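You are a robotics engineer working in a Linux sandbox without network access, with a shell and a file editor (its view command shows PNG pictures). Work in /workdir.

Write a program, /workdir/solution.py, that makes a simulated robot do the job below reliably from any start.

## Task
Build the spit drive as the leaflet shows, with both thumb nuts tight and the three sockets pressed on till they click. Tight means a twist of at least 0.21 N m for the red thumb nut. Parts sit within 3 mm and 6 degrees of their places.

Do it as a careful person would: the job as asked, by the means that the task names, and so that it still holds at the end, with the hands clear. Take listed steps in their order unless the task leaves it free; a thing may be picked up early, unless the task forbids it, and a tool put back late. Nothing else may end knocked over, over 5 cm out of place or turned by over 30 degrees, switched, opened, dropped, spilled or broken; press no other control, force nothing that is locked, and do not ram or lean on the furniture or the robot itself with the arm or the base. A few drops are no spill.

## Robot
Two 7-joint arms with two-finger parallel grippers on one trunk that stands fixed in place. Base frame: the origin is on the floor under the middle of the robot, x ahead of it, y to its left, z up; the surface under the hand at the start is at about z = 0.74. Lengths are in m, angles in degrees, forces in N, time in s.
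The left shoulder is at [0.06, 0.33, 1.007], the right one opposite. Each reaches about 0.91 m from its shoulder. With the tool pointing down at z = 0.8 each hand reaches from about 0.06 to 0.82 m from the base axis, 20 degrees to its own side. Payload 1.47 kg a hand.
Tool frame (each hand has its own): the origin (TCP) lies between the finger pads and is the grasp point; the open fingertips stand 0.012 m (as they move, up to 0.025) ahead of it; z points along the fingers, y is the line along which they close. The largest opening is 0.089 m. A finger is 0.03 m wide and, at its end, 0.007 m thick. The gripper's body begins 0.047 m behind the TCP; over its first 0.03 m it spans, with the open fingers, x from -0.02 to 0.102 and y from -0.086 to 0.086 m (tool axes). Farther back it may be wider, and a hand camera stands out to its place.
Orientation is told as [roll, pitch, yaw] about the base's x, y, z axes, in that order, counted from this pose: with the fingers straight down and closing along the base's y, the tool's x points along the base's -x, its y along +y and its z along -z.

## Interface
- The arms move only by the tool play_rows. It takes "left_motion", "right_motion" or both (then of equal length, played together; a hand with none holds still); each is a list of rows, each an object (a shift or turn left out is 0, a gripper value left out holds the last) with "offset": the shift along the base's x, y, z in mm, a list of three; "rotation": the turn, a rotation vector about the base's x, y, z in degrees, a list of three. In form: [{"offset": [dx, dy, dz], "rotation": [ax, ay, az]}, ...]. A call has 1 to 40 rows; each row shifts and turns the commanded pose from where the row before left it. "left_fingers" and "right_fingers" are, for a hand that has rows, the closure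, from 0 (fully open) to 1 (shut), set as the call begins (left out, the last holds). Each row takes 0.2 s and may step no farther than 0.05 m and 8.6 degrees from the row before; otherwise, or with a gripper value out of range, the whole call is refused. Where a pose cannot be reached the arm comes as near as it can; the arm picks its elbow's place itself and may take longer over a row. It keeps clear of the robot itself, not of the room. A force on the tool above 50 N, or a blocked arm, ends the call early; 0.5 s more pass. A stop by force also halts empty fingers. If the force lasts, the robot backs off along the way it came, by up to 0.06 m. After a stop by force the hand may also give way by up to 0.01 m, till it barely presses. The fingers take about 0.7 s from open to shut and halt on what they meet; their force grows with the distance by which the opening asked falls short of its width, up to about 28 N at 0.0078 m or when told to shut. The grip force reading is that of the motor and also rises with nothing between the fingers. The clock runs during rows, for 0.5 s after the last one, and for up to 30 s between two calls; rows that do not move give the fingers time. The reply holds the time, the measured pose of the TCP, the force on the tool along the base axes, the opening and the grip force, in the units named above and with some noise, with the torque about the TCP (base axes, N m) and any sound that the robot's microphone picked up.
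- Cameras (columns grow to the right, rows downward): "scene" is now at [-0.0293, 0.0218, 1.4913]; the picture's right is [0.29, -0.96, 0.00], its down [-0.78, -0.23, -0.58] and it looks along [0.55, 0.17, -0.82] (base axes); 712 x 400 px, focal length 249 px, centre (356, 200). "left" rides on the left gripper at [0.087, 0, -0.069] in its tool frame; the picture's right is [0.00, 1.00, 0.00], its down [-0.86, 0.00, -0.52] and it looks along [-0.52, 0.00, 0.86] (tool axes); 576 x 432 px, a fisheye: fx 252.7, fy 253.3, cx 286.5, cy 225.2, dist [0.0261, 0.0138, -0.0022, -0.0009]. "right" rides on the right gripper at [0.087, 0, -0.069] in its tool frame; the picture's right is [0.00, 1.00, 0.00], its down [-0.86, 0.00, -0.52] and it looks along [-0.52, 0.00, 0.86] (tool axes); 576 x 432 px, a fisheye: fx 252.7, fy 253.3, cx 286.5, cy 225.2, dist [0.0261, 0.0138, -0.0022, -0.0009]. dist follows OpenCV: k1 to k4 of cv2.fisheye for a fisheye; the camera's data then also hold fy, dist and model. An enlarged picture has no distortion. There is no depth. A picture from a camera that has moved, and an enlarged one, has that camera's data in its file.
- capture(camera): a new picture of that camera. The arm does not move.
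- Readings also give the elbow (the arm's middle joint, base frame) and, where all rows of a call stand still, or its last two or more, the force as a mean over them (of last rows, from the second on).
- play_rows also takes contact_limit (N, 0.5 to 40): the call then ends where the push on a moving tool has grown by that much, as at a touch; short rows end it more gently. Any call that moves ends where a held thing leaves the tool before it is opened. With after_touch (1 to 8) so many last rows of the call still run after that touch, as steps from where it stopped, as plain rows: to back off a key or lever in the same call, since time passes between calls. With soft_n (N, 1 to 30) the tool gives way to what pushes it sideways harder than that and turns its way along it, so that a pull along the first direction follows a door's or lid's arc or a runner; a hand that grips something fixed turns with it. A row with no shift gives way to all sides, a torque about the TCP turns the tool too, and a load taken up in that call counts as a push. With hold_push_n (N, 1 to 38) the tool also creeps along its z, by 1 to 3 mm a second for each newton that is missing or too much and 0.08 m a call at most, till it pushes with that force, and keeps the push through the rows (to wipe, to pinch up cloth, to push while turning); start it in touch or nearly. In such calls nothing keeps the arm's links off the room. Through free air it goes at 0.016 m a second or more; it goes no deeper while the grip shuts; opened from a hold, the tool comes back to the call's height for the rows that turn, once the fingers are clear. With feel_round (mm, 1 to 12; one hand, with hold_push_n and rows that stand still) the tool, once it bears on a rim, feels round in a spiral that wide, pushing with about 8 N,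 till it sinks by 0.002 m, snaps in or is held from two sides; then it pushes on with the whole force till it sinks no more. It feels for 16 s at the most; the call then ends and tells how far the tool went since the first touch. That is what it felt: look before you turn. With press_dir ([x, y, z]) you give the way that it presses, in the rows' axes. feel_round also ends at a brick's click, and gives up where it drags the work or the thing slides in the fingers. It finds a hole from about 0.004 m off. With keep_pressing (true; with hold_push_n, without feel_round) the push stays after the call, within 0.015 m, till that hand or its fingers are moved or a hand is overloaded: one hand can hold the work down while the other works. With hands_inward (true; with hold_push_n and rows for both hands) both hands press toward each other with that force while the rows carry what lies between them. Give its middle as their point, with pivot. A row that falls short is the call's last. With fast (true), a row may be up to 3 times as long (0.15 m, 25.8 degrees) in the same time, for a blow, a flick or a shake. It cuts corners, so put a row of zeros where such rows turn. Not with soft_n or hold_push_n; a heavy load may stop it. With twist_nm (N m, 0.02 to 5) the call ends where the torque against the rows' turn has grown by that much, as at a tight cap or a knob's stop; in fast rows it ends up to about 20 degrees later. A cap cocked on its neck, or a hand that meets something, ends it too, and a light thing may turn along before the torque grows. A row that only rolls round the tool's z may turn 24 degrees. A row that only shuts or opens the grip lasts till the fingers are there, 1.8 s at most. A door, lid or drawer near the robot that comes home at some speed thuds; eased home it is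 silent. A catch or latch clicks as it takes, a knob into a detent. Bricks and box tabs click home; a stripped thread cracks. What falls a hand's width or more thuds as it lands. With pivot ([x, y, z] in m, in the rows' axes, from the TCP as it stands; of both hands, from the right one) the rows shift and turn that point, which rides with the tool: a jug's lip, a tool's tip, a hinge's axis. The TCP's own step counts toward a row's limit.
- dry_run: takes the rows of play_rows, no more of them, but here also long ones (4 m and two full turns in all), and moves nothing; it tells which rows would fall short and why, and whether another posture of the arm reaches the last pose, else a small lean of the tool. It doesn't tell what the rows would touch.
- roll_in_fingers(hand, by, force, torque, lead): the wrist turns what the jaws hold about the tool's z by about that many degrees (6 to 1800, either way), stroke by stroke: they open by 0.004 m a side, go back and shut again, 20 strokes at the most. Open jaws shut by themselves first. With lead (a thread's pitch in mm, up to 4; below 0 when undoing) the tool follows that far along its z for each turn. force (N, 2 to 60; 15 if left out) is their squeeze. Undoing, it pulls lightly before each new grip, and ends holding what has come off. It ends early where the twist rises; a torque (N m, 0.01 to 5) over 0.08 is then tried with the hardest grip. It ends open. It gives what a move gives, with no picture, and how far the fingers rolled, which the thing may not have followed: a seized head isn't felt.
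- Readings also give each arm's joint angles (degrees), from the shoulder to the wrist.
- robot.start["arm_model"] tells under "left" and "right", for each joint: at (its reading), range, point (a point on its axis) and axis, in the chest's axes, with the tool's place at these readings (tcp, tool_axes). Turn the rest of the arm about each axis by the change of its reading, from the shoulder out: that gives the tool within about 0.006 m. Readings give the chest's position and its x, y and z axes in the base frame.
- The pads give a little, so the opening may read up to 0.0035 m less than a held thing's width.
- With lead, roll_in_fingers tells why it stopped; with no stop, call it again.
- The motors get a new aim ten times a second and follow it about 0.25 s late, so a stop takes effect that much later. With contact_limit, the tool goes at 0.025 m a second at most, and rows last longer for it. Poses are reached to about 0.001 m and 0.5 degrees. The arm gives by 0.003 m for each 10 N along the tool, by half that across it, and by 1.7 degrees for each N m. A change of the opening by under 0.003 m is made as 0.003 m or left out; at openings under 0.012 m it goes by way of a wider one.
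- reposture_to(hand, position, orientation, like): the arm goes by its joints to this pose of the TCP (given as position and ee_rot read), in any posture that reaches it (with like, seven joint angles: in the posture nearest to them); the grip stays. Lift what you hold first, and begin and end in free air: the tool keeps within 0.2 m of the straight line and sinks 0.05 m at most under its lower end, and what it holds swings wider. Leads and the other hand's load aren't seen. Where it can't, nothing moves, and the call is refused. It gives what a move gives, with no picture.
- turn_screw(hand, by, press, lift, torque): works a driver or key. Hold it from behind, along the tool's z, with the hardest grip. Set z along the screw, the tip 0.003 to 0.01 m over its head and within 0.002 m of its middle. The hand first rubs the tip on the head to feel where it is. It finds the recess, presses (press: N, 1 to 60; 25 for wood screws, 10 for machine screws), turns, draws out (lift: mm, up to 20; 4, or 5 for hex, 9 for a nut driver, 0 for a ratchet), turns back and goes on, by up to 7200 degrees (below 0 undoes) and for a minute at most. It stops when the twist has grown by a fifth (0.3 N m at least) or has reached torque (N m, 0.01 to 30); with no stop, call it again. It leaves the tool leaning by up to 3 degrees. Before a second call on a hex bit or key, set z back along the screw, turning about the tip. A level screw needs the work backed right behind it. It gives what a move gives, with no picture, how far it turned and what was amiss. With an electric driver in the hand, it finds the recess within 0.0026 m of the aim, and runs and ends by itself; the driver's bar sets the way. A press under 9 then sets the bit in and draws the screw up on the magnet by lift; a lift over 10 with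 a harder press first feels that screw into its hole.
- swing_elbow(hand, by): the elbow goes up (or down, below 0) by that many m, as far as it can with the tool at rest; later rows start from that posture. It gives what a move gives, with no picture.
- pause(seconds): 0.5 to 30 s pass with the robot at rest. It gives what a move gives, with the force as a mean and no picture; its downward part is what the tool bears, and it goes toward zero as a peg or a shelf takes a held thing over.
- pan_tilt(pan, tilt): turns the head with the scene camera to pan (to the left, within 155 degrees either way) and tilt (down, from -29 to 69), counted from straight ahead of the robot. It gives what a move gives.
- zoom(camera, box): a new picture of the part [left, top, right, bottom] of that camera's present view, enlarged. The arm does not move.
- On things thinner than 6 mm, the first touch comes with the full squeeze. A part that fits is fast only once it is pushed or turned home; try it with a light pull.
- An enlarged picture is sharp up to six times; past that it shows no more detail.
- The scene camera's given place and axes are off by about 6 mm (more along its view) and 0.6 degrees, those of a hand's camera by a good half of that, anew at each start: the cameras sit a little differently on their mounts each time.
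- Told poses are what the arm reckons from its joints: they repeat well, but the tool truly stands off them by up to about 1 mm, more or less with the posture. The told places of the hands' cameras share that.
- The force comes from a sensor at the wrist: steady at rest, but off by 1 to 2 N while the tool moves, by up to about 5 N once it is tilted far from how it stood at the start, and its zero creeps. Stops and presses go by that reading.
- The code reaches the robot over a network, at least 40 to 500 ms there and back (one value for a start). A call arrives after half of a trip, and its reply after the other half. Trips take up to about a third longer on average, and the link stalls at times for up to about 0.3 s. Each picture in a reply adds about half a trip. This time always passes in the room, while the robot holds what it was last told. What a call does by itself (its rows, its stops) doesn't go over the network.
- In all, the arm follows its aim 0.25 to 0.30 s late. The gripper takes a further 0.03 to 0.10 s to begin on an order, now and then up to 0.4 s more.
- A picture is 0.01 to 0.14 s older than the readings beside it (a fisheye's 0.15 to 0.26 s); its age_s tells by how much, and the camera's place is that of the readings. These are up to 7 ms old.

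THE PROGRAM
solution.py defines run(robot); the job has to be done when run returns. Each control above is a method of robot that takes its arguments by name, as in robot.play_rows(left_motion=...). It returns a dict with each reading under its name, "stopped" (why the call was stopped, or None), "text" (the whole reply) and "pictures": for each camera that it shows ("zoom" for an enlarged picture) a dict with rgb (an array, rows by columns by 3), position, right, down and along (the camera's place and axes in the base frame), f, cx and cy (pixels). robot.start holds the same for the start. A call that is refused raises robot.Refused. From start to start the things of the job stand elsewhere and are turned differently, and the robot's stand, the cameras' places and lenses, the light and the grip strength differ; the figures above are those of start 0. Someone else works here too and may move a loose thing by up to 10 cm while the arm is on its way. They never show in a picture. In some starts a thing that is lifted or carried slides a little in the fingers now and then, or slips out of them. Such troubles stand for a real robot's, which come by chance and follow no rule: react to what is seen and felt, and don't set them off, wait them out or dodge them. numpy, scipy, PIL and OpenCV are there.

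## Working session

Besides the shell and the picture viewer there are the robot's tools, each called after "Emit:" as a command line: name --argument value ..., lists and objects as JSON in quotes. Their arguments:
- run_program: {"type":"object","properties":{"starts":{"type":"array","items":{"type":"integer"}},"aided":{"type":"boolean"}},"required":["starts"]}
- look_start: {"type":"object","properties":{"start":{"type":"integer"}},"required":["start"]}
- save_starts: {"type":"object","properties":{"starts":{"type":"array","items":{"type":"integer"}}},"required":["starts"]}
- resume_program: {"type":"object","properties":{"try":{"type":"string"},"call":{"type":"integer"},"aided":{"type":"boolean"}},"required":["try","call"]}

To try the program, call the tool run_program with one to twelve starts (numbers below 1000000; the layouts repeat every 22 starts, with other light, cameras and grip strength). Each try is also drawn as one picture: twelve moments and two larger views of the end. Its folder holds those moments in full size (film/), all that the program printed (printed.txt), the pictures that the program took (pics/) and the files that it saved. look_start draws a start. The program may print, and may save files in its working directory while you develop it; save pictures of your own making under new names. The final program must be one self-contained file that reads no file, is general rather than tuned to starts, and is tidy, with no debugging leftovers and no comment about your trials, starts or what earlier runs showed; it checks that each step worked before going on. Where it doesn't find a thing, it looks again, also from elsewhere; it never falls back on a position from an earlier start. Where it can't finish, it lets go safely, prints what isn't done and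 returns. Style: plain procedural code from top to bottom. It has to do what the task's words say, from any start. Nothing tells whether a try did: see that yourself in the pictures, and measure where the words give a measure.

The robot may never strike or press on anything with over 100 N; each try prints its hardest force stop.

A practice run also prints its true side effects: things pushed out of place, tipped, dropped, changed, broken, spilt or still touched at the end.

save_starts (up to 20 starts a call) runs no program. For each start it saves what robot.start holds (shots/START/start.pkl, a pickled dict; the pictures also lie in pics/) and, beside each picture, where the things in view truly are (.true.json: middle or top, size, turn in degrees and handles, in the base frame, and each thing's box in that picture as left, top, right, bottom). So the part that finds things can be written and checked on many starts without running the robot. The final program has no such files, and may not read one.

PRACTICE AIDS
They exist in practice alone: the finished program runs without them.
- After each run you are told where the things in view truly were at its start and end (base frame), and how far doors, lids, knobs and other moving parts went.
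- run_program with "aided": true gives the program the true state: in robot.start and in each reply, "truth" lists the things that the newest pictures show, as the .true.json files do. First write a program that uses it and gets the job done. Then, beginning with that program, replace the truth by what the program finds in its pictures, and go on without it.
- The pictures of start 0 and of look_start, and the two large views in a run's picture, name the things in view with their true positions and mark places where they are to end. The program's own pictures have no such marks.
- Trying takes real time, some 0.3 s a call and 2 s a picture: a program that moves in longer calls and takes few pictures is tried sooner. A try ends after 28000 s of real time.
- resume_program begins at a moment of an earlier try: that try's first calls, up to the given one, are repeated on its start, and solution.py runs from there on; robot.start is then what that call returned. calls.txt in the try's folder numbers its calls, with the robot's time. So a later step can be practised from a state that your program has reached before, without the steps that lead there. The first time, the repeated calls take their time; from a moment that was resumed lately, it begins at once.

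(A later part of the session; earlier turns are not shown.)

View /workdir/runs/002_start1/pics/000_scene.png

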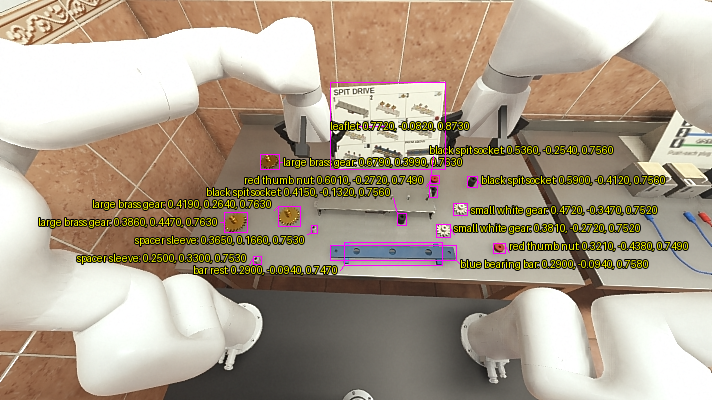

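```bash
cd /workdir; cat > solution.py <<'EOF'
import numpy as np
from PIL import Image
def run(robot):
    r = robot.zoom(camera="scene", box=[325,78,450,170])
    print(r["text"])
    print({k:(v.shape if k=='rgb' else v) for k,v in r["pictures"]["zoom"].items()})
    r = robot.zoom(camera="scene", box=[328,90,392,140])
    r = robot.zoom(camera="scene", box=[384,90,448,140])
    r = robot.zoom(camera="scene", box=[328,125,392,172])
    r = robot.zoom(camera="scene", box=[384,125,448,172])
    r = robot.zoom(camera="scene", box=[310,170,450,270])
    r = robot.capture(camera="left")
    print(r["text"])
    r = robot.capture(camera="right")
EOF
python3 - <<'EOF'
import json,glob
for s in range(20):
    d={}
    for f in glob.glob(f'shots/{s}/pics/*.true.json'):
        for t in json.load(open(f))['things']:
            d[(t['name'],tuple(t['centre']))]=t
    print('start',s)
    for k in sorted(d): print('   ',k[0],d[k]['centre'],d[k]['size'],d[k]['yaw'],d[k].get('tilt'),d[k]['foot_top_z'])
EOF
```

```text
start 0
    bar rest [0.434, 0.24, 0.747] [0.306, 0.07, 0.014] -93.0 0 [0.74, 0.754]
    black spit socket [0.348, -0.157, 0.756] [0.027, 0.027, 0.032] -149.0 0 [0.74, 0.772]
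    black spit socket [0.437, -0.097, 0.756] [0.027, 0.027, 0.032] 139.0 0 [0.74, 0.772]
    black spit socket [0.711, -0.289, 0.756] [0.027, 0.027, 0.032] 67.0 0 [0.74, 0.772]
    blue bearing bar [0.434, 0.24, 0.758] [0.39, 0.04, 0.008] -93.0 0 [0.754, 0.762]
    large brass gear [0.463, 0.516, 0.763] [0.076, 0.076, 0.046] 135.0 0 [0.74, 0.786]
    large brass gear [0.586, 0.49, 0.763] [0.076, 0.076, 0.046] -28.0 0 [0.74, 0.786]
    large brass gear [0.676, 0.308, 0.763] [0.076, 0.076, 0.046] 22.0 0 [0.74, 0.786]
    red thumb nut [0.395, -0.215, 0.749] [0.03, 0.03, 0.019] 168.0 0 [0.74, 0.759]
    red thumb nut [0.51, -0.046, 0.749] [0.03, 0.03, 0.019] -60.0 0 [0.74, 0.759]
    small white gear [0.493, -0.242, 0.752] [0.048, 0.048, 0.024] -52.0 0 [0.74, 0.764]
    small white gear [0.761, -0.156, 0.752] [0.048, 0.048, 0.024] 71.0 0 [0.74, 0.764]
    spacer sleeve [0.339, 0.32, 0.753] [0.019, 0.019, 0.026] -162.0 0 [0.74, 0.766]
    spacer sleeve [0.453, 0.608, 0.753] [0.019, 0.019, 0.026] 97.0 0 [0.74, 0.766]
start 1
    bar rest [0.29, -0.094, 0.747] [0.306, 0.07, 0.014] -89.0 0 [0.74, 0.754]
    black spit socket [0.415, -0.132, 0.756] [0.027, 0.027, 0.032] 170.0 0 [0.74, 0.772]
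    black spit socket [0.536, -0.254, 0.756] [0.027, 0.027, 0.032] 138.0 0 [0.74, 0.772]
    black spit socket [0.59, -0.412, 0.756] [0.027, 0.027, 0.032] 166.0 0 [0.74, 0.772]
    blue bearing bar [0.29, -0.094, 0.758] [0.39, 0.04, 0.008] -89.0 0 [0.754, 0.762]
    large brass gear [0.386, 0.447, 0.763] [0.076, 0.076, 0.046] 22.0 0 [0.74, 0.786]
    large brass gear [0.419, 0.264, 0.763] [0.076, 0.076, 0.046] -146.0 0 [0.74, 0.786]
    large brass gear [0.679, 0.399, 0.763] [0.076, 0.076, 0.046] 138.0 0 [0.74, 0.786]
    leaflet [0.772, -0.082, 0.873] [0.42, 0.193, 0.265] -83.0 0 [0.74, 1.005]
    red thumb nut [0.321, -0.438, 0.749] [0.03, 0.03, 0.019] -130.0 0 [0.74, 0.759]
    red thumb nut [0.601, -0.272, 0.749] [0.03, 0.03, 0.019] -14.0 0 [0.74, 0.759]
    small white gear [0.381, -0.272, 0.752] [0.048, 0.048, 0.024] -88.0 0 [0.74, 0.764]
    small white gear [0.472, -0.347, 0.752] [0.048, 0.048, 0.024] -38.0 0 [0.74, 0.764]
    spacer sleeve [0.25, 0.33, 0.753] [0.019, 0.019, 0.026] -174.0 0 [0.74, 0.766]
    spacer sleeve [0.365, 0.166, 0.753] [0.019, 0.019, 0.026] 57.0 0 [0.74, 0.766]
start 2
    bar rest [0.398, 0.017, 0.747] [0.306, 0.07, 0.014] -101.0 0 [0.74, 0.754]
    black spit socket [0.339, -0.301, 0.756] [0.027, 0.027, 0.032] 109.0 0 [0.74, 0.772]
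    black spit socket [0.411, -0.493, 0.756] [0.027, 0.027, 0.032] 13.0 0 [0.74, 0.772]
    black spit socket [0.504, -0.542, 0.756] [0.027, 0.027, 0.032] -112.0 0 [0.74, 0.772]
    blue bearing bar [0.398, 0.017, 0.758] [0.39, 0.04, 0.008] -101.0 0 [0.754, 0.762]
    large brass gear [0.548, 0.216, 0.763] [0.076, 0.076, 0.046] -41.0 0 [0.74, 0.786]
    large brass gear [0.59, 0.453, 0.763] [0.076, 0.076, 0.046] -147.0 0 [0.74, 0.786]
    large brass gear [0.686, 0.162, 0.763] [0.076, 0.076, 0.046] 111.0 0 [0.74, 0.786]
    red thumb nut [0.385, -0.238, 0.749] [0.03, 0.03, 0.019] -177.0 0 [0.74, 0.759]
    red thumb nut [0.656, -0.047, 0.749] [0.03, 0.03, 0.019] -15.0 0 [0.74, 0.759]
    small white gear [0.541, -0.446, 0.752] [0.048, 0.048, 0.024] -109.0 0 [0.74, 0.764]
    small white gear [0.741, -0.328, 0.752] [0.048, 0.048, 0.024] 174.0 0 [0.74, 0.764]
    spacer sleeve [0.676, 0.299, 0.753] [0.019, 0.019, 0.026] -126.0 0 [0.74, 0.766]
    spacer sleeve [0.698, 0.244, 0.753] [0.019, 0.019, 0.026] 40.0 0 [0.74, 0.766]
start 3
    bar rest [0.399, 0.087, 0.747] [0.306, 0.07, 0.014] -94.0 0 [0.74, 0.754]
    black spit socket [0.368, -0.159, 0.756] [0.027, 0.027, 0.032] 126.0 0 [0.74, 0.772]
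    black spit socket [0.498, 0.106, 0.756] [0.027, 0.027, 0.032] 86.0 0 [0.74, 0.772]
    black spit socket [0.737, -0.377, 0.756] [0.027, 0.027, 0.032] -80.0 0 [0.74, 0.772]
    blue bearing bar [0.399, 0.087, 0.758] [0.39, 0.04, 0.008] -94.0 0 [0.754, 0.762]
    large brass gear [0.445, 0.372, 0.763] [0.076, 0.076, 0.046] -52.0 0 [0.74, 0.786]
    large brass gear [0.473, 0.574, 0.763] [0.076, 0.076, 0.046] -64.0 0 [0.74, 0.786]
    large brass gear [0.627, 0.356, 0.763] [0.076, 0.076, 0.046] 25.0 0 [0.74, 0.786]
    red thumb nut [0.39, -0.312, 0.749] [0.03, 0.03, 0.019] 77.0 0 [0.74, 0.759]
    red thumb nut [0.503, -0.019, 0.749] [0.03, 0.03, 0.019] 26.0 0 [0.74, 0.759]
    small white gear [0.51, -0.174, 0.752] [0.048, 0.048, 0.024] -30.0 0 [0.74, 0.764]
    small white gear [0.653, -0.247, 0.752] [0.048, 0.048, 0.024] -69.0 0 [0.74, 0.764]
    spacer sleeve [0.347, 0.447, 0.753] [0.019, 0.019, 0.026] 78.0 0 [0.74, 0.766]
    spacer sleeve [0.353, 0.384, 0.753] [0.019, 0.019, 0.026] -80.0 0 [0.74, 0.766]
start 4
    bar rest [0.301, 0.108, 0.747] [0.306, 0.07, 0.014] -84.0 0 [0.74, 0.754]
    black spit socket [0.395, 0.123, 0.756] [0.027, 0.027, 0.032] 162.0 0 [0.74, 0.772]
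    black spit socket [0.508, -0.173, 0.756] [0.027, 0.027, 0.032] 168.0 0 [0.74, 0.772]
    black spit socket [0.558, -0.089, 0.756] [0.027, 0.027, 0.032] -121.0 0 [0.74, 0.772]
    blue bearing bar [0.301, 0.108, 0.758] [0.39, 0.04, 0.008] -84.0 0 [0.754, 0.762]
    large brass gear [0.351, 0.418, 0.763] [0.076, 0.076, 0.046] -159.0 0 [0.74, 0.786]
    large brass gear [0.389, 0.593, 0.763] [0.076, 0.076, 0.046] 26.0 0 [0.74, 0.786]
    large brass gear [0.561, 0.283, 0.763] [0.076, 0.076, 0.046] 77.0 0 [0.74, 0.786]
    red thumb nut [0.438, -0.288, 0.749] [0.03, 0.03, 0.019] 2.0 0 [0.74, 0.759]
    red thumb nut [0.507, -0.056, 0.749] [0.03, 0.03, 0.019] 174.0 0 [0.74, 0.759]
    small white gear [0.376, -0.261, 0.752] [0.048, 0.048, 0.024] 159.0 0 [0.74, 0.764]
    small white gear [0.399, -0.171, 0.752] [0.048, 0.048, 0.024] -48.0 0 [0.74, 0.764]
    spacer sleeve [0.435, 0.388, 0.753] [0.019, 0.019, 0.026] -98.0 0 [0.74, 0.766]
    spacer sleeve [0.602, 0.386, 0.753] [0.019, 0.019, 0.026] -79.0 0 [0.74, 0.766]
start 5
    bar rest [0.496, 0.108, 0.747] [0.306, 0.07, 0.014] -104.0 0 [0.74, 0.754]
    black spit socket [0.41, -0.156, 0.756] [0.027, 0.027, 0.032] -175.0 0 [0.74, 0.772]
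    black spit socket [0.447, -0.296, 0.756] [0.027, 0.027, 0.032] 44.0 0 [0.74, 0.772]
    black spit socket [0.662, -0.157, 0.756] [0.027, 0.027, 0.032] 117.0 0 [0.74, 0.772]
    blue bearing bar [0.496, 0.108, 0.758] [0.39, 0.04, 0.008] -104.0 0 [0.754, 0.762]
    large brass gear [0.506, 0.405, 0.763] [0.076, 0.076, 0.046] -21.0 0 [0.74, 0.786]
    large brass gear [0.689, 0.429, 0.763] [0.076, 0.076, 0.046] 104.0 0 [0.74, 0.786]
    large brass gear [0.727, 0.195, 0.763] [0.076, 0.076, 0.046] -106.0 0 [0.74, 0.786]
    red thumb nut [0.469, -0.214, 0.749] [0.03, 0.03, 0.019] -17.0 0 [0.74, 0.759]
    red thumb nut [0.557, -0.156, 0.749] [0.03, 0.03, 0.019] 87.0 0 [0.74, 0.759]
    small white gear [0.578, -0.379, 0.752] [0.048, 0.048, 0.024] -16.0 0 [0.74, 0.764]
    small white gear [0.728, 0.075, 0.752] [0.048, 0.048, 0.024] 46.0 0 [0.74, 0.764]
    spacer sleeve [0.401, 0.305, 0.753] [0.019, 0.019, 0.026] 163.0 0 [0.74, 0.766]
    spacer sleeve [0.606, 0.553, 0.753] [0.019, 0.019, 0.026] -112.0 0 [0.74, 0.766]
start 6
    bar rest [0.55, -0.039, 0.747] [0.306, 0.07, 0.014] -82.0 0 [0.74, 0.754]
    black spit socket [0.463, -0.129, 0.756] [0.027, 0.027, 0.032] -110.0 0 [0.74, 0.772]
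    black spit socket [0.543, -0.284, 0.756] [0.027, 0.027, 0.032] -104.0 0 [0.74, 0.772]
    black spit socket [0.727, -0.425, 0.756] [0.027, 0.027, 0.032] -149.0 0 [0.74, 0.772]
    blue bearing bar [0.55, -0.039, 0.758] [0.39, 0.04, 0.008] -82.0 0 [0.754, 0.762]
    large brass gear [0.492, 0.334, 0.763] [0.076, 0.076, 0.046] -119.0 0 [0.74, 0.786]
    large brass gear [0.721, 0.363, 0.763] [0.076, 0.076, 0.046] 63.0 0 [0.74, 0.786]
    large brass gear [0.769, 0.205, 0.763] [0.076, 0.076, 0.046] 53.0 0 [0.74, 0.786]
    red thumb nut [0.715, -0.181, 0.749] [0.03, 0.03, 0.019] 97.0 0 [0.74, 0.759]
    red thumb nut [0.761, -0.022, 0.749] [0.03, 0.03, 0.019] 51.0 0 [0.74, 0.759]
    small white gear [0.638, -0.333, 0.752] [0.048, 0.048, 0.024] -23.0 0 [0.74, 0.764]
    small white gear [0.874, -0.288, 0.752] [0.048, 0.048, 0.024] 65.0 0 [0.74, 0.764]
    spacer sleeve [0.624, 0.443, 0.753] [0.019, 0.019, 0.026] 25.0 0 [0.74, 0.766]
    spacer sleeve [0.642, 0.526, 0.753] [0.019, 0.019, 0.026] -152.0 0 [0.74, 0.766]
start 7
    bar rest [0.465, 0.06, 0.747] [0.306, 0.07, 0.014] -90.0 0 [0.74, 0.754]
    black spit socket [0.48, -0.217, 0.756] [0.027, 0.027, 0.032] -121.0 0 [0.74, 0.772]
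    black spit socket [0.611, -0.237, 0.756] [0.027, 0.027, 0.032] 109.0 0 [0.74, 0.772]
    black spit socket [0.76, -0.114, 0.756] [0.027, 0.027, 0.032] 13.0 0 [0.74, 0.772]
    blue bearing bar [0.465, 0.06, 0.758] [0.39, 0.04, 0.008] -90.0 0 [0.754, 0.762]
    large brass gear [0.478, 0.325, 0.763] [0.076, 0.076, 0.046] -128.0 0 [0.74, 0.786]
    large brass gear [0.528, 0.456, 0.763] [0.076, 0.076, 0.046] 139.0 0 [0.74, 0.786]
    large brass gear [0.734, 0.103, 0.763] [0.076, 0.076, 0.046] -67.0 0 [0.74, 0.786]
    red thumb nut [0.394, -0.027, 0.749] [0.03, 0.03, 0.019] 147.0 0 [0.74, 0.759]
    red thumb nut [0.514, -0.33, 0.749] [0.03, 0.03, 0.019] -20.0 0 [0.74, 0.759]
    small white gear [0.548, -0.184, 0.752] [0.048, 0.048, 0.024] 173.0 0 [0.74, 0.764]
    small white gear [0.753, -0.017, 0.752] [0.048, 0.048, 0.024] 152.0 0 [0.74, 0.764]
    spacer sleeve [0.402, 0.423, 0.753] [0.019, 0.019, 0.026] -71.0 0 [0.74, 0.766]
    spacer sleeve [0.723, 0.309, 0.753] [0.019, 0.019, 0.026] -22.0 0 [0.74, 0.766]
start 8
    bar rest [0.485, -0.031, 0.747] [0.306, 0.07, 0.014] -91.0 0 [0.74, 0.754]
    black spit socket [0.466, -0.297, 0.756] [0.027, 0.027, 0.032] 92.0 0 [0.74, 0.772]
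    black spit socket [0.534, -0.358, 0.756] [0.027, 0.027, 0.032] 148.0 0 [0.74, 0.772]
    black spit socket [0.691, -0.471, 0.756] [0.027, 0.027, 0.032] -157.0 0 [0.74, 0.772]
    blue bearing bar [0.485, -0.031, 0.758] [0.39, 0.04, 0.008] -91.0 0 [0.754, 0.762]
    large brass gear [0.406, 0.276, 0.763] [0.076, 0.076, 0.046] -137.0 0 [0.74, 0.786]
    large brass gear [0.607, 0.488, 0.763] [0.076, 0.076, 0.046] 17.0 0 [0.74, 0.786]
    large brass gear [0.623, 0.276, 0.763] [0.076, 0.076, 0.046] -46.0 0 [0.74, 0.786]
    red thumb nut [0.377, -0.325, 0.749] [0.03, 0.03, 0.019] -2.0 0 [0.74, 0.759]
    red thumb nut [0.553, -0.526, 0.749] [0.03, 0.03, 0.019] 84.0 0 [0.74, 0.759]
    small white gear [0.642, -0.222, 0.752] [0.048, 0.048, 0.024] -30.0 0 [0.74, 0.764]
    small white gear [0.645, -0.349, 0.752] [0.048, 0.048, 0.024] 63.0 0 [0.74, 0.764]
    spacer sleeve [0.383, 0.034, 0.753] [0.019, 0.019, 0.026] -129.0 0 [0.74, 0.766]
    spacer sleeve [0.515, 0.466, 0.753] [0.019, 0.019, 0.026] -105.0 0 [0.74, 0.766]
start 9
    bar rest [0.518, 0.071, 0.747] [0.306, 0.07, 0.014] -83.0 0 [0.74, 0.754]
    black spit socket [0.405, 0.075, 0.756] [0.027, 0.027, 0.032] -69.0 0 [0.74, 0.772]
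    black spit socket [0.54, -0.237, 0.756] [0.027, 0.027, 0.032] -82.0 0 [0.74, 0.772]
    black spit socket [0.616, -0.386, 0.756] [0.027, 0.027, 0.032] -7.0 0 [0.74, 0.772]
    blue bearing bar [0.518, 0.071, 0.758] [0.39, 0.04, 0.008] -83.0 0 [0.754, 0.762]
    large brass gear [0.518, 0.333, 0.763] [0.076, 0.076, 0.046] 156.0 0 [0.74, 0.786]
    large brass gear [0.543, 0.525, 0.763] [0.076, 0.076, 0.046] -55.0 0 [0.74, 0.786]
    large brass gear [0.732, 0.392, 0.763] [0.076, 0.076, 0.046] 71.0 0 [0.74, 0.786]
    red thumb nut [0.583, -0.311, 0.749] [0.03, 0.03, 0.019] -155.0 0 [0.74, 0.759]
    red thumb nut [0.657, -0.174, 0.749] [0.03, 0.03, 0.019] -174.0 0 [0.74, 0.759]
    small white gear [0.456, -0.174, 0.752] [0.048, 0.048, 0.024] -109.0 0 [0.74, 0.764]
    small white gear [0.727, -0.057, 0.752] [0.048, 0.048, 0.024] 98.0 0 [0.74, 0.764]
    spacer sleeve [0.459, 0.522, 0.753] [0.019, 0.019, 0.026] 177.0 0 [0.74, 0.766]
    spacer sleeve [0.582, 0.427, 0.753] [0.019, 0.019, 0.026] 175.0 0 [0.74, 0.766]
start 10
    bar rest [0.49, -0.028, 0.747] [0.306, 0.07, 0.014] -99.0 0 [0.74, 0.754]
    black spit socket [0.543, -0.34, 0.756] [0.027, 0.027, 0.032] 177.0 0 [0.74, 0.772]
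    black spit socket [0.543, -0.273, 0.756] [0.027, 0.027, 0.032] -109.0 0 [0.74, 0.772]
    black spit socket [0.752, -0.385, 0.756] [0.027, 0.027, 0.032] -116.0 0 [0.74, 0.772]
    blue bearing bar [0.49, -0.028, 0.758] [0.39, 0.04, 0.008] -99.0 0 [0.754, 0.762]
    large brass gear [0.509, 0.282, 0.763] [0.076, 0.076, 0.046] 159.0 0 [0.74, 0.786]
    large brass gear [0.661, 0.379, 0.763] [0.076, 0.076, 0.046] -144.0 0 [0.74, 0.786]
    large brass gear [0.682, 0.071, 0.763] [0.076, 0.076, 0.046] -112.0 0 [0.74, 0.786]
    red thumb nut [0.667, -0.47, 0.749] [0.03, 0.03, 0.019] 129.0 0 [0.74, 0.759]
    red thumb nut [0.667, -0.173, 0.749] [0.03, 0.03, 0.019] -44.0 0 [0.74, 0.759]
    small white gear [0.39, -0.284, 0.752] [0.048, 0.048, 0.024] -11.0 0 [0.74, 0.764]
    small white gear [0.637, -0.301, 0.752] [0.048, 0.048, 0.024] -125.0 0 [0.74, 0.764]
    spacer sleeve [0.409, 0.371, 0.753] [0.019, 0.019, 0.026] -117.0 0 [0.74, 0.766]
    spacer sleeve [0.543, 0.38, 0.753] [0.019, 0.019, 0.026] -3.0 0 [0.74, 0.766]
start 11
    bar rest [0.289, 0.099, 0.747] [0.306, 0.07, 0.014] -89.0 0 [0.74, 0.754]
    black spit socket [0.379, -0.132, 0.756] [0.027, 0.027, 0.032] -14.0 0 [0.74, 0.772]
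    black spit socket [0.403, -0.037, 0.756] [0.027, 0.027, 0.032] -123.0 0 [0.74, 0.772]
    black spit socket [0.636, -0.142, 0.756] [0.027, 0.027, 0.032] 132.0 0 [0.74, 0.772]
    blue bearing bar [0.289, 0.099, 0.758] [0.39, 0.04, 0.008] -89.0 0 [0.754, 0.762]
    large brass gear [0.331, 0.529, 0.763] [0.076, 0.076, 0.046] -139.0 0 [0.74, 0.786]
    large brass gear [0.517, 0.596, 0.763] [0.076, 0.076, 0.046] -85.0 0 [0.74, 0.786]
    large brass gear [0.582, 0.209, 0.763] [0.076, 0.076, 0.046] 130.0 0 [0.74, 0.786]
    leaflet [0.78, 0.156, 0.873] [0.42, 0.193, 0.265] -96.0 0 [0.74, 1.005]
    red thumb nut [0.402, -0.355, 0.749] [0.03, 0.03, 0.019] 39.0 0 [0.74, 0.759]
    red thumb nut [0.586, 0.081, 0.749] [0.03, 0.03, 0.019] 10.0 0 [0.74, 0.759]
    small white gear [0.384, -0.217, 0.752] [0.048, 0.048, 0.024] -30.0 0 [0.74, 0.764]
    small white gear [0.552, -0.077, 0.752] [0.048, 0.048, 0.024] 118.0 0 [0.74, 0.764]
    spacer sleeve [0.318, 0.353, 0.753] [0.019, 0.019, 0.026] 147.0 0 [0.74, 0.766]
    spacer sleeve [0.567, 0.45, 0.753] [0.019, 0.019, 0.026] -161.0 0 [0.74, 0.766]
start 12
    bar rest [0.454, -0.077, 0.747] [0.306, 0.07, 0.014] -90.0 0 [0.74, 0.754]
    black spit socket [0.51, -0.394, 0.756] [0.027, 0.027, 0.032] 2.0 0 [0.74, 0.772]
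    black spit socket [0.553, -0.487, 0.756] [0.027, 0.027, 0.032] 34.0 0 [0.74, 0.772]
    black spit socket [0.854, -0.274, 0.756] [0.027, 0.027, 0.032] 105.0 0 [0.74, 0.772]
    blue bearing bar [0.454, -0.077, 0.758] [0.39, 0.04, 0.008] -90.0 0 [0.754, 0.762]
    large brass gear [0.596, 0.323, 0.763] [0.076, 0.076, 0.046] 111.0 0 [0.74, 0.786]
    large brass gear [0.618, 0.482, 0.763] [0.076, 0.076, 0.046] 68.0 0 [0.74, 0.786]
    large brass gear [0.71, 0.186, 0.763] [0.076, 0.076, 0.046] 34.0 0 [0.74, 0.786]
    red thumb nut [0.492, -0.335, 0.749] [0.03, 0.03, 0.019] 60.0 0 [0.74, 0.759]
    red thumb nut [0.702, -0.178, 0.749] [0.03, 0.03, 0.019] -93.0 0 [0.74, 0.759]
    small white gear [0.67, -0.347, 0.752] [0.048, 0.048, 0.024] -31.0 0 [0.74, 0.764]
    small white gear [0.768, 0.032, 0.752] [0.048, 0.048, 0.024] -116.0 0 [0.74, 0.764]
    spacer sleeve [0.525, 0.024, 0.753] [0.019, 0.019, 0.026] 100.0 0 [0.74, 0.766]
    spacer sleeve [0.734, 0.32, 0.753] [0.019, 0.019, 0.026] 82.0 0 [0.74, 0.766]
start 13
    bar rest [0.332, -0.093, 0.747] [0.306, 0.07, 0.014] -95.0 0 [0.74, 0.754]
    black spit socket [0.243, -0.058, 0.756] [0.027, 0.027, 0.032] 66.0 0 [0.74, 0.772]
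    black spit socket [0.507, -0.377, 0.756] [0.027, 0.027, 0.032] -112.0 0 [0.74, 0.772]
    black spit socket [0.623, -0.289, 0.756] [0.027, 0.027, 0.032] -82.0 0 [0.74, 0.772]
    blue bearing bar [0.332, -0.093, 0.758] [0.39, 0.04, 0.008] -95.0 0 [0.754, 0.762]
    large brass gear [0.374, 0.167, 0.763] [0.076, 0.076, 0.046] -177.0 0 [0.74, 0.786]
    large brass gear [0.5, 0.307, 0.763] [0.076, 0.076, 0.046] -53.0 0 [0.74, 0.786]
    large brass gear [0.578, 0.093, 0.763] [0.076, 0.076, 0.046] -76.0 0 [0.74, 0.786]
    red thumb nut [0.522, -0.258, 0.749] [0.03, 0.03, 0.019] -34.0 0 [0.74, 0.759]
    red thumb nut [0.622, -0.369, 0.749] [0.03, 0.03, 0.019] -149.0 0 [0.74, 0.759]
    small white gear [0.416, -0.386, 0.752] [0.048, 0.048, 0.024] -161.0 0 [0.74, 0.764]
    small white gear [0.569, -0.173, 0.752] [0.048, 0.048, 0.024] 109.0 0 [0.74, 0.764]
    spacer sleeve [0.285, 0.17, 0.753] [0.019, 0.019, 0.026] 94.0 0 [0.74, 0.766]
    spacer sleeve [0.354, 0.296, 0.753] [0.019, 0.019, 0.026] 30.0 0 [0.74, 0.766]
start 14
    bar rest [0.467, 0.007, 0.747] [0.306, 0.07, 0.014] -91.0 0 [0.74, 0.754]
    black spit socket [0.405, -0.186, 0.756] [0.027, 0.027, 0.032] -175.0 0 [0.74, 0.772]
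    black spit socket [0.541, -0.179, 0.756] [0.027, 0.027, 0.032] 14.0 0 [0.74, 0.772]
    black spit socket [0.627, -0.46, 0.756] [0.027, 0.027, 0.032] 160.0 0 [0.74, 0.772]
    blue bearing bar [0.467, 0.007, 0.758] [0.39, 0.04, 0.008] -91.0 0 [0.754, 0.762]
    large brass gear [0.579, 0.28, 0.763] [0.076, 0.076, 0.046] 104.0 0 [0.74, 0.786]
    large brass gear [0.7, 0.327, 0.763] [0.076, 0.076, 0.046] -96.0 0 [0.74, 0.786]
    large brass gear [0.726, 0.081, 0.763] [0.076, 0.076, 0.046] 3.0 0 [0.74, 0.786]
    red thumb nut [0.709, -0.065, 0.749] [0.03, 0.03, 0.019] 84.0 0 [0.74, 0.759]
    red thumb nut [0.738, -0.457, 0.749] [0.03, 0.03, 0.019] -98.0 0 [0.74, 0.759]
    small white gear [0.452, -0.377, 0.752] [0.048, 0.048, 0.024] -58.0 0 [0.74, 0.764]
    small white gear [0.836, -0.338, 0.752] [0.048, 0.048, 0.024] 11.0 0 [0.74, 0.764]
    spacer sleeve [0.464, 0.247, 0.753] [0.019, 0.019, 0.026] -66.0 0 [0.74, 0.766]
    spacer sleeve [0.644, 0.417, 0.753] [0.019, 0.019, 0.026] 8.0 0 [0.74, 0.766]
start 15
    bar rest [0.456, 0.125, 0.747] [0.306, 0.07, 0.014] -91.0 0 [0.74, 0.754]
    black spit socket [0.378, -0.369, 0.756] [0.027, 0.027, 0.032] -87.0 0 [0.74, 0.772]
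    black spit socket [0.48, -0.394, 0.756] [0.027, 0.027, 0.032] 15.0 0 [0.74, 0.772]
    black spit socket [0.721, -0.372, 0.756] [0.027, 0.027, 0.032] -151.0 0 [0.74, 0.772]
    blue bearing bar [0.456, 0.125, 0.758] [0.39, 0.04, 0.008] -91.0 0 [0.754, 0.762]
    large brass gear [0.555, 0.363, 0.763] [0.076, 0.076, 0.046] 93.0 0 [0.74, 0.786]
    large brass gear [0.685, 0.341, 0.763] [0.076, 0.076, 0.046] -144.0 0 [0.74, 0.786]
    large brass gear [0.703, 0.516, 0.763] [0.076, 0.076, 0.046] 26.0 0 [0.74, 0.786]
    red thumb nut [0.37, -0.058, 0.749] [0.03, 0.03, 0.019] 115.0 0 [0.74, 0.759]
    red thumb nut [0.664, -0.171, 0.749] [0.03, 0.03, 0.019] 27.0 0 [0.74, 0.759]
    small white gear [0.358, -0.221, 0.752] [0.048, 0.048, 0.024] 110.0 0 [0.74, 0.764]
    small white gear [0.558, -0.241, 0.752] [0.048, 0.048, 0.024] -100.0 0 [0.74, 0.764]
    spacer sleeve [0.436, 0.432, 0.753] [0.019, 0.019, 0.026] 126.0 0 [0.74, 0.766]
    spacer sleeve [0.556, 0.445, 0.753] [0.019, 0.019, 0.026] -171.0 0 [0.74, 0.766]
start 16
    bar rest [0.49, 0.088, 0.747] [0.306, 0.07, 0.014] -94.0 0 [0.74, 0.754]
    black spit socket [0.532, -0.177, 0.756] [0.027, 0.027, 0.032] -167.0 0 [0.74, 0.772]
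    black spit socket [0.666, -0.092, 0.756] [0.027, 0.027, 0.032] 80.0 0 [0.74, 0.772]
    black spit socket [0.684, -0.021, 0.756] [0.027, 0.027, 0.032] -141.0 0 [0.74, 0.772]
    blue bearing bar [0.49, 0.088, 0.758] [0.39, 0.04, 0.008] -94.0 0 [0.754, 0.762]
    large brass gear [0.591, 0.467, 0.763] [0.076, 0.076, 0.046] -163.0 0 [0.74, 0.786]
    large brass gear [0.654, 0.224, 0.763] [0.076, 0.076, 0.046] 6.0 0 [0.74, 0.786]
    large brass gear [0.661, 0.332, 0.763] [0.076, 0.076, 0.046] -4.0 0 [0.74, 0.786]
    red thumb nut [0.363, -0.123, 0.749] [0.03, 0.03, 0.019] 25.0 0 [0.74, 0.759]
    red thumb nut [0.595, -0.392, 0.749] [0.03, 0.03, 0.019] 43.0 0 [0.74, 0.759]
    small white gear [0.596, -0.31, 0.752] [0.048, 0.048, 0.024] 109.0 0 [0.74, 0.764]
    small white gear [0.729, -0.266, 0.752] [0.048, 0.048, 0.024] 83.0 0 [0.74, 0.764]
    spacer sleeve [0.401, 0.319, 0.753] [0.019, 0.019, 0.026] -138.0 0 [0.74, 0.766]
    spacer sleeve [0.528, 0.386, 0.753] [0.019, 0.019, 0.026] -111.0 0 [0.74, 0.766]
start 17
    bar rest [0.491, 0.132, 0.747] [0.306, 0.07, 0.014] -89.0 0 [0.74, 0.754]
    black spit socket [0.454, -0.121, 0.756] [0.027, 0.027, 0.032] 103.0 0 [0.74, 0.772]
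    black spit socket [0.597, 0.04, 0.756] [0.027, 0.027, 0.032] 87.0 0 [0.74, 0.772]
    black spit socket [0.632, -0.346, 0.756] [0.027, 0.027, 0.032] -50.0 0 [0.74, 0.772]
    blue bearing bar [0.491, 0.132, 0.758] [0.39, 0.04, 0.008] -89.0 0 [0.754, 0.762]
    large brass gear [0.591, 0.555, 0.763] [0.076, 0.076, 0.046] 32.0 0 [0.74, 0.786]
    large brass gear [0.722, 0.433, 0.763] [0.076, 0.076, 0.046] -119.0 0 [0.74, 0.786]
    large brass gear [0.776, 0.041, 0.763] [0.076, 0.076, 0.046] -96.0 0 [0.74, 0.786]
    red thumb nut [0.531, -0.17, 0.749] [0.03, 0.03, 0.019] 28.0 0 [0.74, 0.759]
    red thumb nut [0.734, -0.258, 0.749] [0.03, 0.03, 0.019] 82.0 0 [0.74, 0.759]
    small white gear [0.652, -0.236, 0.752] [0.048, 0.048, 0.024] -158.0 0 [0.74, 0.764]
    small white gear [0.784, -0.104, 0.752] [0.048, 0.048, 0.024] -143.0 0 [0.74, 0.764]
    spacer sleeve [0.589, 0.347, 0.753] [0.019, 0.019, 0.026] 67.0 0 [0.74, 0.766]
    spacer sleeve [0.728, 0.519, 0.753] [0.019, 0.019, 0.026] -145.0 0 [0.74, 0.766]
start 18
    bar rest [0.522, 0.165, 0.747] [0.306, 0.07, 0.014] -89.0 0 [0.74, 0.754]
    black spit socket [0.466, -0.178, 0.756] [0.027, 0.027, 0.032] 143.0 0 [0.74, 0.772]
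    black spit socket [0.571, -0.3, 0.756] [0.027, 0.027, 0.032] 160.0 0 [0.74, 0.772]
    black spit socket [0.737, -0.118, 0.756] [0.027, 0.027, 0.032] -136.0 0 [0.74, 0.772]
    blue bearing bar [0.522, 0.165, 0.758] [0.39, 0.04, 0.008] -89.0 0 [0.754, 0.762]
    large brass gear [0.577, 0.427, 0.763] [0.076, 0.076, 0.046] -79.0 0 [0.74, 0.786]
    large brass gear [0.769, 0.424, 0.763] [0.076, 0.076, 0.046] 96.0 0 [0.74, 0.786]
    large brass gear [0.87, 0.518, 0.763] [0.076, 0.076, 0.046] 97.0 0 [0.74, 0.786]
    red thumb nut [0.666, -0.243, 0.749] [0.03, 0.03, 0.019] 82.0 0 [0.74, 0.759]
    small white gear [0.536, -0.368, 0.752] [0.048, 0.048, 0.024] -147.0 0 [0.74, 0.764]
    small white gear [0.587, -0.166, 0.752] [0.048, 0.048, 0.024] 159.0 0 [0.74, 0.764]
    spacer sleeve [0.456, 0.339, 0.753] [0.019, 0.019, 0.026] -70.0 0 [0.74, 0.766]
    spacer sleeve [0.6, 0.134, 0.753] [0.019, 0.019, 0.026] -28.0 0 [0.74, 0.766]
start 19
    bar rest [0.308, 0.177, 0.747] [0.306, 0.07, 0.014] -92.0 0 [0.74, 0.754]
    black spit socket [0.283, -0.092, 0.756] [0.027, 0.027, 0.032] -69.0 0 [0.74, 0.772]
    black spit socket [0.303, -0.324, 0.756] [0.027, 0.027, 0.032] -173.0 0 [0.74, 0.772]
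    black spit socket [0.653, -0.144, 0.756] [0.027, 0.027, 0.032] 73.0 0 [0.74, 0.772]
    blue bearing bar [0.308, 0.177, 0.758] [0.39, 0.04, 0.008] -92.0 0 [0.754, 0.762]
    large brass gear [0.359, 0.577, 0.763] [0.076, 0.076, 0.046] -27.0 0 [0.74, 0.786]
    large brass gear [0.363, 0.427, 0.763] [0.076, 0.076, 0.046] 2.0 0 [0.74, 0.786]
    large brass gear [0.569, 0.288, 0.763] [0.076, 0.076, 0.046] -112.0 0 [0.74, 0.786]
    leaflet [0.791, 0.138, 0.873] [0.42, 0.193, 0.265] -97.0 0 [0.74, 1.005]
    red thumb nut [0.427, -0.357, 0.749] [0.03, 0.03, 0.019] 139.0 0 [0.74, 0.759]
    red thumb nut [0.608, -0.069, 0.749] [0.03, 0.03, 0.019] -43.0 0 [0.74, 0.759]
    small white gear [0.398, -0.082, 0.752] [0.048, 0.048, 0.024] 144.0 0 [0.74, 0.764]
    small white gear [0.554, 0.077, 0.752] [0.048, 0.048, 0.024] 1.0 0 [0.74, 0.764]
    spacer sleeve [0.398, 0.141, 0.753] [0.019, 0.019, 0.026] 29.0 0 [0.74, 0.766]
    spacer sleeve [0.531, 0.483, 0.753] [0.019, 0.019, 0.026] -18.0 0 [0.74, 0.766]
```

Emit:
run_program --starts '[1]'

```text
start 1: the program ran to its end; ended at 6 s after 8 calls; force stops 0; side effects: none; picture: runs/003_start1/film.png
truly, at the start (base frame, m): large brass gear middle [0.679, 0.399, 0.763], turned 138.0 degrees; large brass gear middle [0.386, 0.447, 0.763], turned 22.0 degrees; large brass gear middle [0.419, 0.264, 0.763], turned -146.0 degrees; small white gear middle [0.381, -0.272, 0.752], turned -88.0 degrees; spacer sleeve middle [0.25, 0.33, 0.753], turned -174.0 degrees; small white gear middle [0.472, -0.347, 0.752], turned -38.0 degrees; spacer sleeve middle [0.365, 0.166, 0.753], turned 57.0 degrees; blue bearing bar middle [0.29, -0.094, 0.758], turned -89.0 degrees; red thumb nut middle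 [0.321, -0.438, 0.749], turned -130.0 degrees; red thumb nut middle [0.601, -0.272, 0.749], turned -14.0 degrees; black spit socket middle [0.415, -0.132, 0.756], turned 170.0 degrees; black spit socket middle [0.536, -0.254, 0.756], turned 138.0 degrees; black spit socket middle [0.59, -0.412, 0.756], turned 166.0 degrees; bar rest middle [0.29, -0.094, 0.747], turned -89.0 degrees; leaflet middle [0.772, -0.082, 0.873], turned -83.0 degrees
truly, at the end (base frame, m): large brass gear middle [0.679, 0.399, 0.763], turned 138.0 degrees; large brass gear middle [0.386, 0.447, 0.763], turned 22.0 degrees; large brass gear middle [0.419, 0.264, 0.763], turned -146.0 degrees; small white gear middle [0.381, -0.272, 0.752], turned -88.0 degrees; spacer sleeve middle [0.25, 0.33, 0.753], turned -174.0 degrees; small white gear middle [0.472, -0.347, 0.752], turned -38.0 degrees; spacer sleeve middle [0.365, 0.166, 0.753], turned 57.0 degrees; blue bearing bar middle [0.29, -0.094, 0.758], turned -89.0 degrees; red thumb nut middle [0.321, -0.438, 0.749], turned -130.0 degrees; red thumb nut middle [0.601, -0.272, 0.749], turned -14.0 degrees; black spit socket middle [0.415, -0.132, 0.756], turned 170.0 degrees; black spit socket middle [0.536, -0.254, 0.756], turned 138.0 degrees; black spit socket middle [0.59, -0.412, 0.756], turned 166.0 degrees; bar rest middle [0.29, -0.094, 0.747], turned -89.0 degrees; leaflet middle [0.772, -0.082, 0.873], turned -83.0 degrees
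4.35 times; it has an f, cx and cy of its own
{'position': array([-0.0266,  0.0025,  1.4908]), 'right': array([ 0.0328, -0.9995,  0.    ]), 'down': array([-0.8186, -0.0269, -0.5737]), 'along': array([ 0.5734,  0.0188, -0.819 ]), 'f': 1062.0, 'cx': 219.0, 'cy': 530.4, 'age_s': 0.026, 'rgb': (400, 712, 3)}
taken
```

```bash
cd /workdir; ls -R runs/003_start1; cat runs/003_start1/calls.txt
```

```text
runs/003_start1:
calls.txt
film
film.png
pics
printed.txt
solution.py

runs/003_start1/film:
00_0s.png
01_0s.png
02_0s.png
03_5s.png
04_5s.png
05_5s.png
06_5s.png
07_5s.png
08_5s.png
09_6s.png
10_6s.png
11_6s.png

runs/003_start1/pics:
000_left.json
000_left.png
000_right.json
000_right.png
000_scene.json
000_scene.png
001_zoom.json
001_zoom.png
002_zoom.json
002_zoom.png
003_zoom.json
003_zoom.png
004_zoom.json
004_zoom.png
005_zoom.json
005_zoom.png
006_zoom.json
006_zoom.png
007_left.json
007_left.png
008_right.json
008_right.png
1 0.3 s zoom
2 0.9 s zoom
3 1.6 s zoom
4 2.3 s zoom
5 2.9 s zoom
6 3.7 s zoom
7 4.4 s capture
8 5.2 s capture
```

View /workdir/runs/003_start1/pics/001_zoom.png

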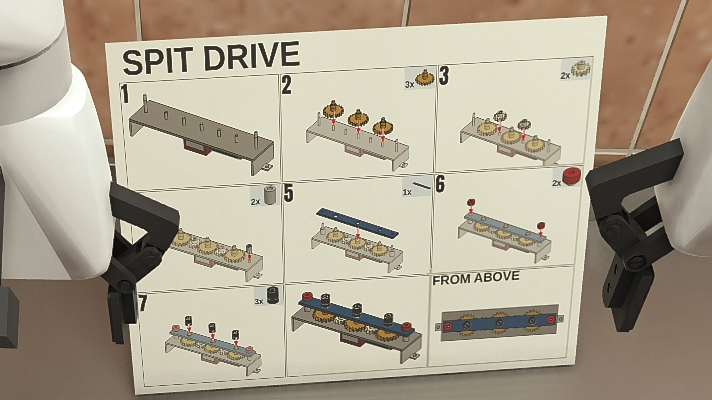

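View /workdir/runs/003_start1/pics/006_zoom.png

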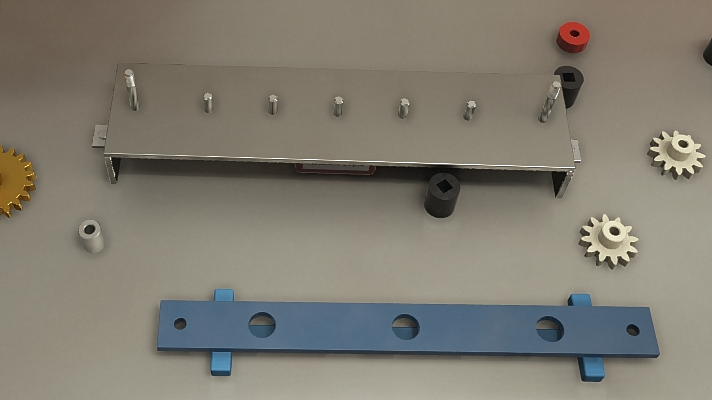

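View /workdir/runs/003_start1/film.png

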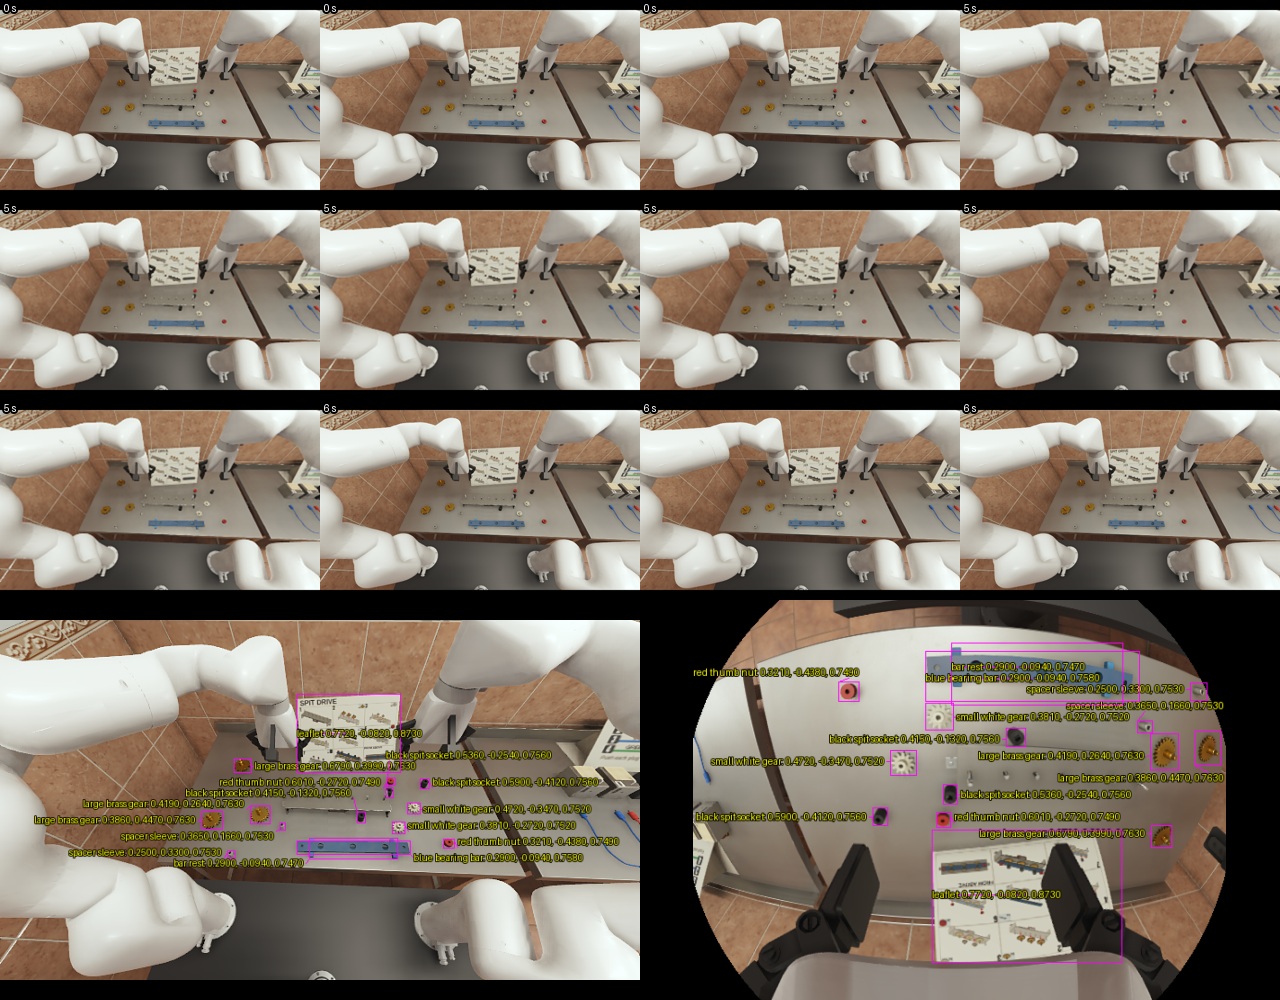

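View /workdir/runs/003_start1/pics/002_zoom.png

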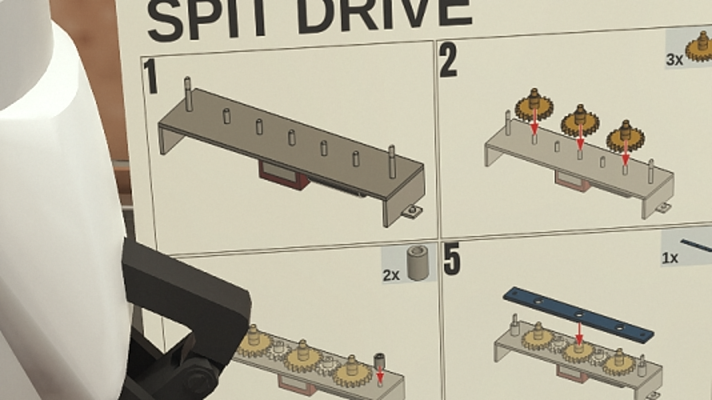

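View /workdir/runs/003_start1/pics/003_zoom.png

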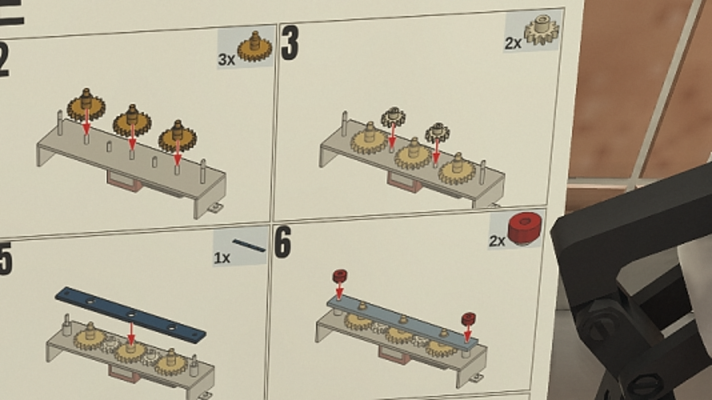

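View /workdir/runs/003_start1/pics/004_zoom.png

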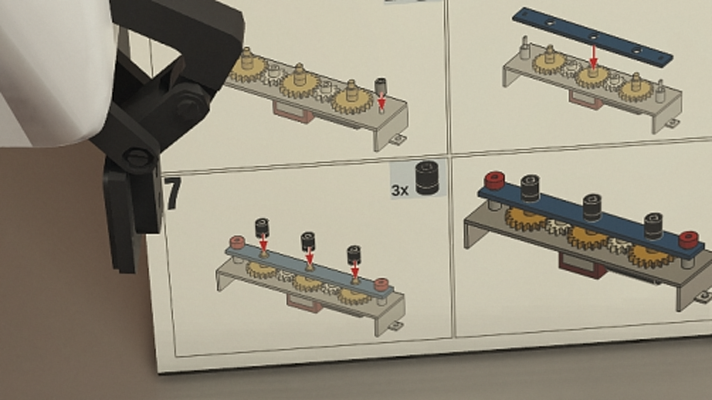

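View /workdir/runs/003_start1/pics/005_zoom.png

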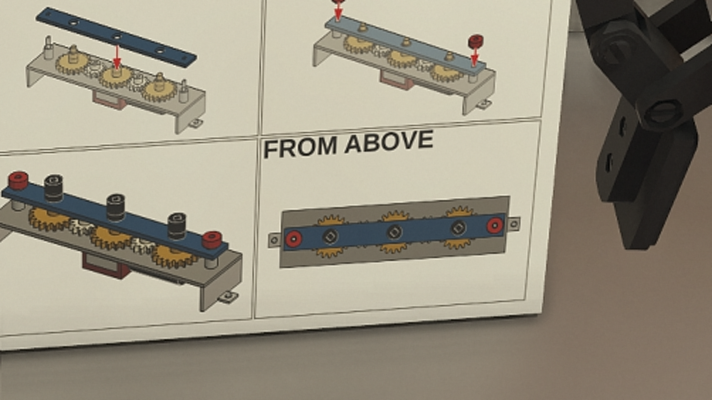

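```bash
cd /workdir; cat > /tmp/a.py <<'EOF'
import pickle, numpy as np
from PIL import Image
from scipy.spatial.transform import Rotation as Rot
R0=np.diag([-1.,1,-1])
ims=[]
for s in range(20):
    d=pickle.load(open(f'shots/{s}/start.pkl','rb'))
    out=[]
    for h in ('left','right'):
        R=Rot.from_euler('xyz',d[h+'_ee_rot'],degrees=True).as_matrix()@R0
        p=d['pictures'][h]
        out.append((np.round(R.T@(p['position']-d[h+'_position'])*1000,1).tolist(), np.round(R.T@p['along'],4).tolist(),p['f'],p['cx'],p['cy']))
    sc=d['pictures']['scene']
    if s<8: print(s,out, sc['position'],sc['f'],d['head pan, tilt'], d['chest position'])
    ims.append(sc['rgb'])
g=np.vstack([np.hstack(ims[i*3:i*3+3]) for i in range(4)])
Image.fromarray(g).save('/tmp/g.png')
EOF
python3 /tmp/a.py
```

```text
0 [([87.1, 0.9, -70.3], [-0.5156, -0.0016, 0.8568], 252.7, 286.5, 225.2), ([87.7, 0.2, -70.5], [-0.5157, -0.0018, 0.8567], 252.7, 286.5, 225.2)] [-0.0293  0.0218  1.4913] 249.3 [16.7, 54.6] [0.0002, 0.0001, 1.007]
1 [([86.0, 0.0, -70.4], [-0.5172, -0.001, 0.8558], 252.7, 286.5, 225.2), ([86.1, 1.2, -70.8], [-0.5171, -0.0021, 0.856], 252.7, 286.5, 225.2)] [-0.0266  0.0025  1.4908] 244.3 [1.9, 55.0] [0.0001, -0.0, 1.007]
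2 [([87.4, -0.0, -70.5], [-0.5174, -0.0001, 0.8558], 252.7, 286.5, 225.2), ([87.4, -0.6, -70.3], [-0.5175, -0.0011, 0.8557], 252.7, 286.5, 225.2)] [-0.0245 -0.0016  1.4933] 289.9 [-1.2, 53.1] [0.0001, -0.0, 1.0068]
3 [([85.9, 0.3, -70.7], [-0.5168, 0.0016, 0.8561], 252.7, 286.5, 225.2), ([86.0, 1.1, -70.4], [-0.5167, 0.0002, 0.8562], 252.7, 286.5, 225.2)] [-0.0269  0.0138  1.4918] 254.4 [10.4, 54.3] [-0.0, -0.0001, 1.0071]
4 [([86.4, -0.5, -70.4], [-0.5165, 0.0009, 0.8563], 252.7, 286.5, 225.2), ([85.8, -0.1, -70.0], [-0.5166, 0.0014, 0.8563], 252.7, 286.5, 225.2)] [-0.034  0.024  1.487] 299.1 [19.5, 57.9] [-0.0, 0.0002, 1.0071]
5 [([87.6, -0.6, -70.6], [-0.519, -0.0001, 0.8548], 252.7, 286.5, 225.2), ([86.8, -1.1, -70.3], [-0.5191, -0.0005, 0.8547], 252.7, 286.5, 225.2)] [-0.0223  0.005   1.4963] 242.6 [3.6, 51.0] [-0.0001, -0.0, 1.007]
6 [([86.5, 0.6, -70.9], [-0.5163, 0.002, 0.8565], 252.7, 286.5, 225.2), ([86.8, 0.6, -68.8], [-0.5168, 0.0024, 0.8561], 252.7, 286.5, 225.2)] [-0.0215  0.0104  1.4981] 326.7 [7.3, 49.6] [-0.0003, 0.0001, 1.0071]
7 [([85.8, 0.5, -70.8], [-0.518, -0.0009, 0.8553], 252.7, 286.5, 225.2), ([87.6, 1.1, -70.0], [-0.5172, 0.0007, 0.8559], 252.7, 286.5, 225.2)] [-2.480e-02  9.000e-04  1.493e+00] 262.4 [0.7, 53.4] [0.0001, 0.0, 1.007]
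```

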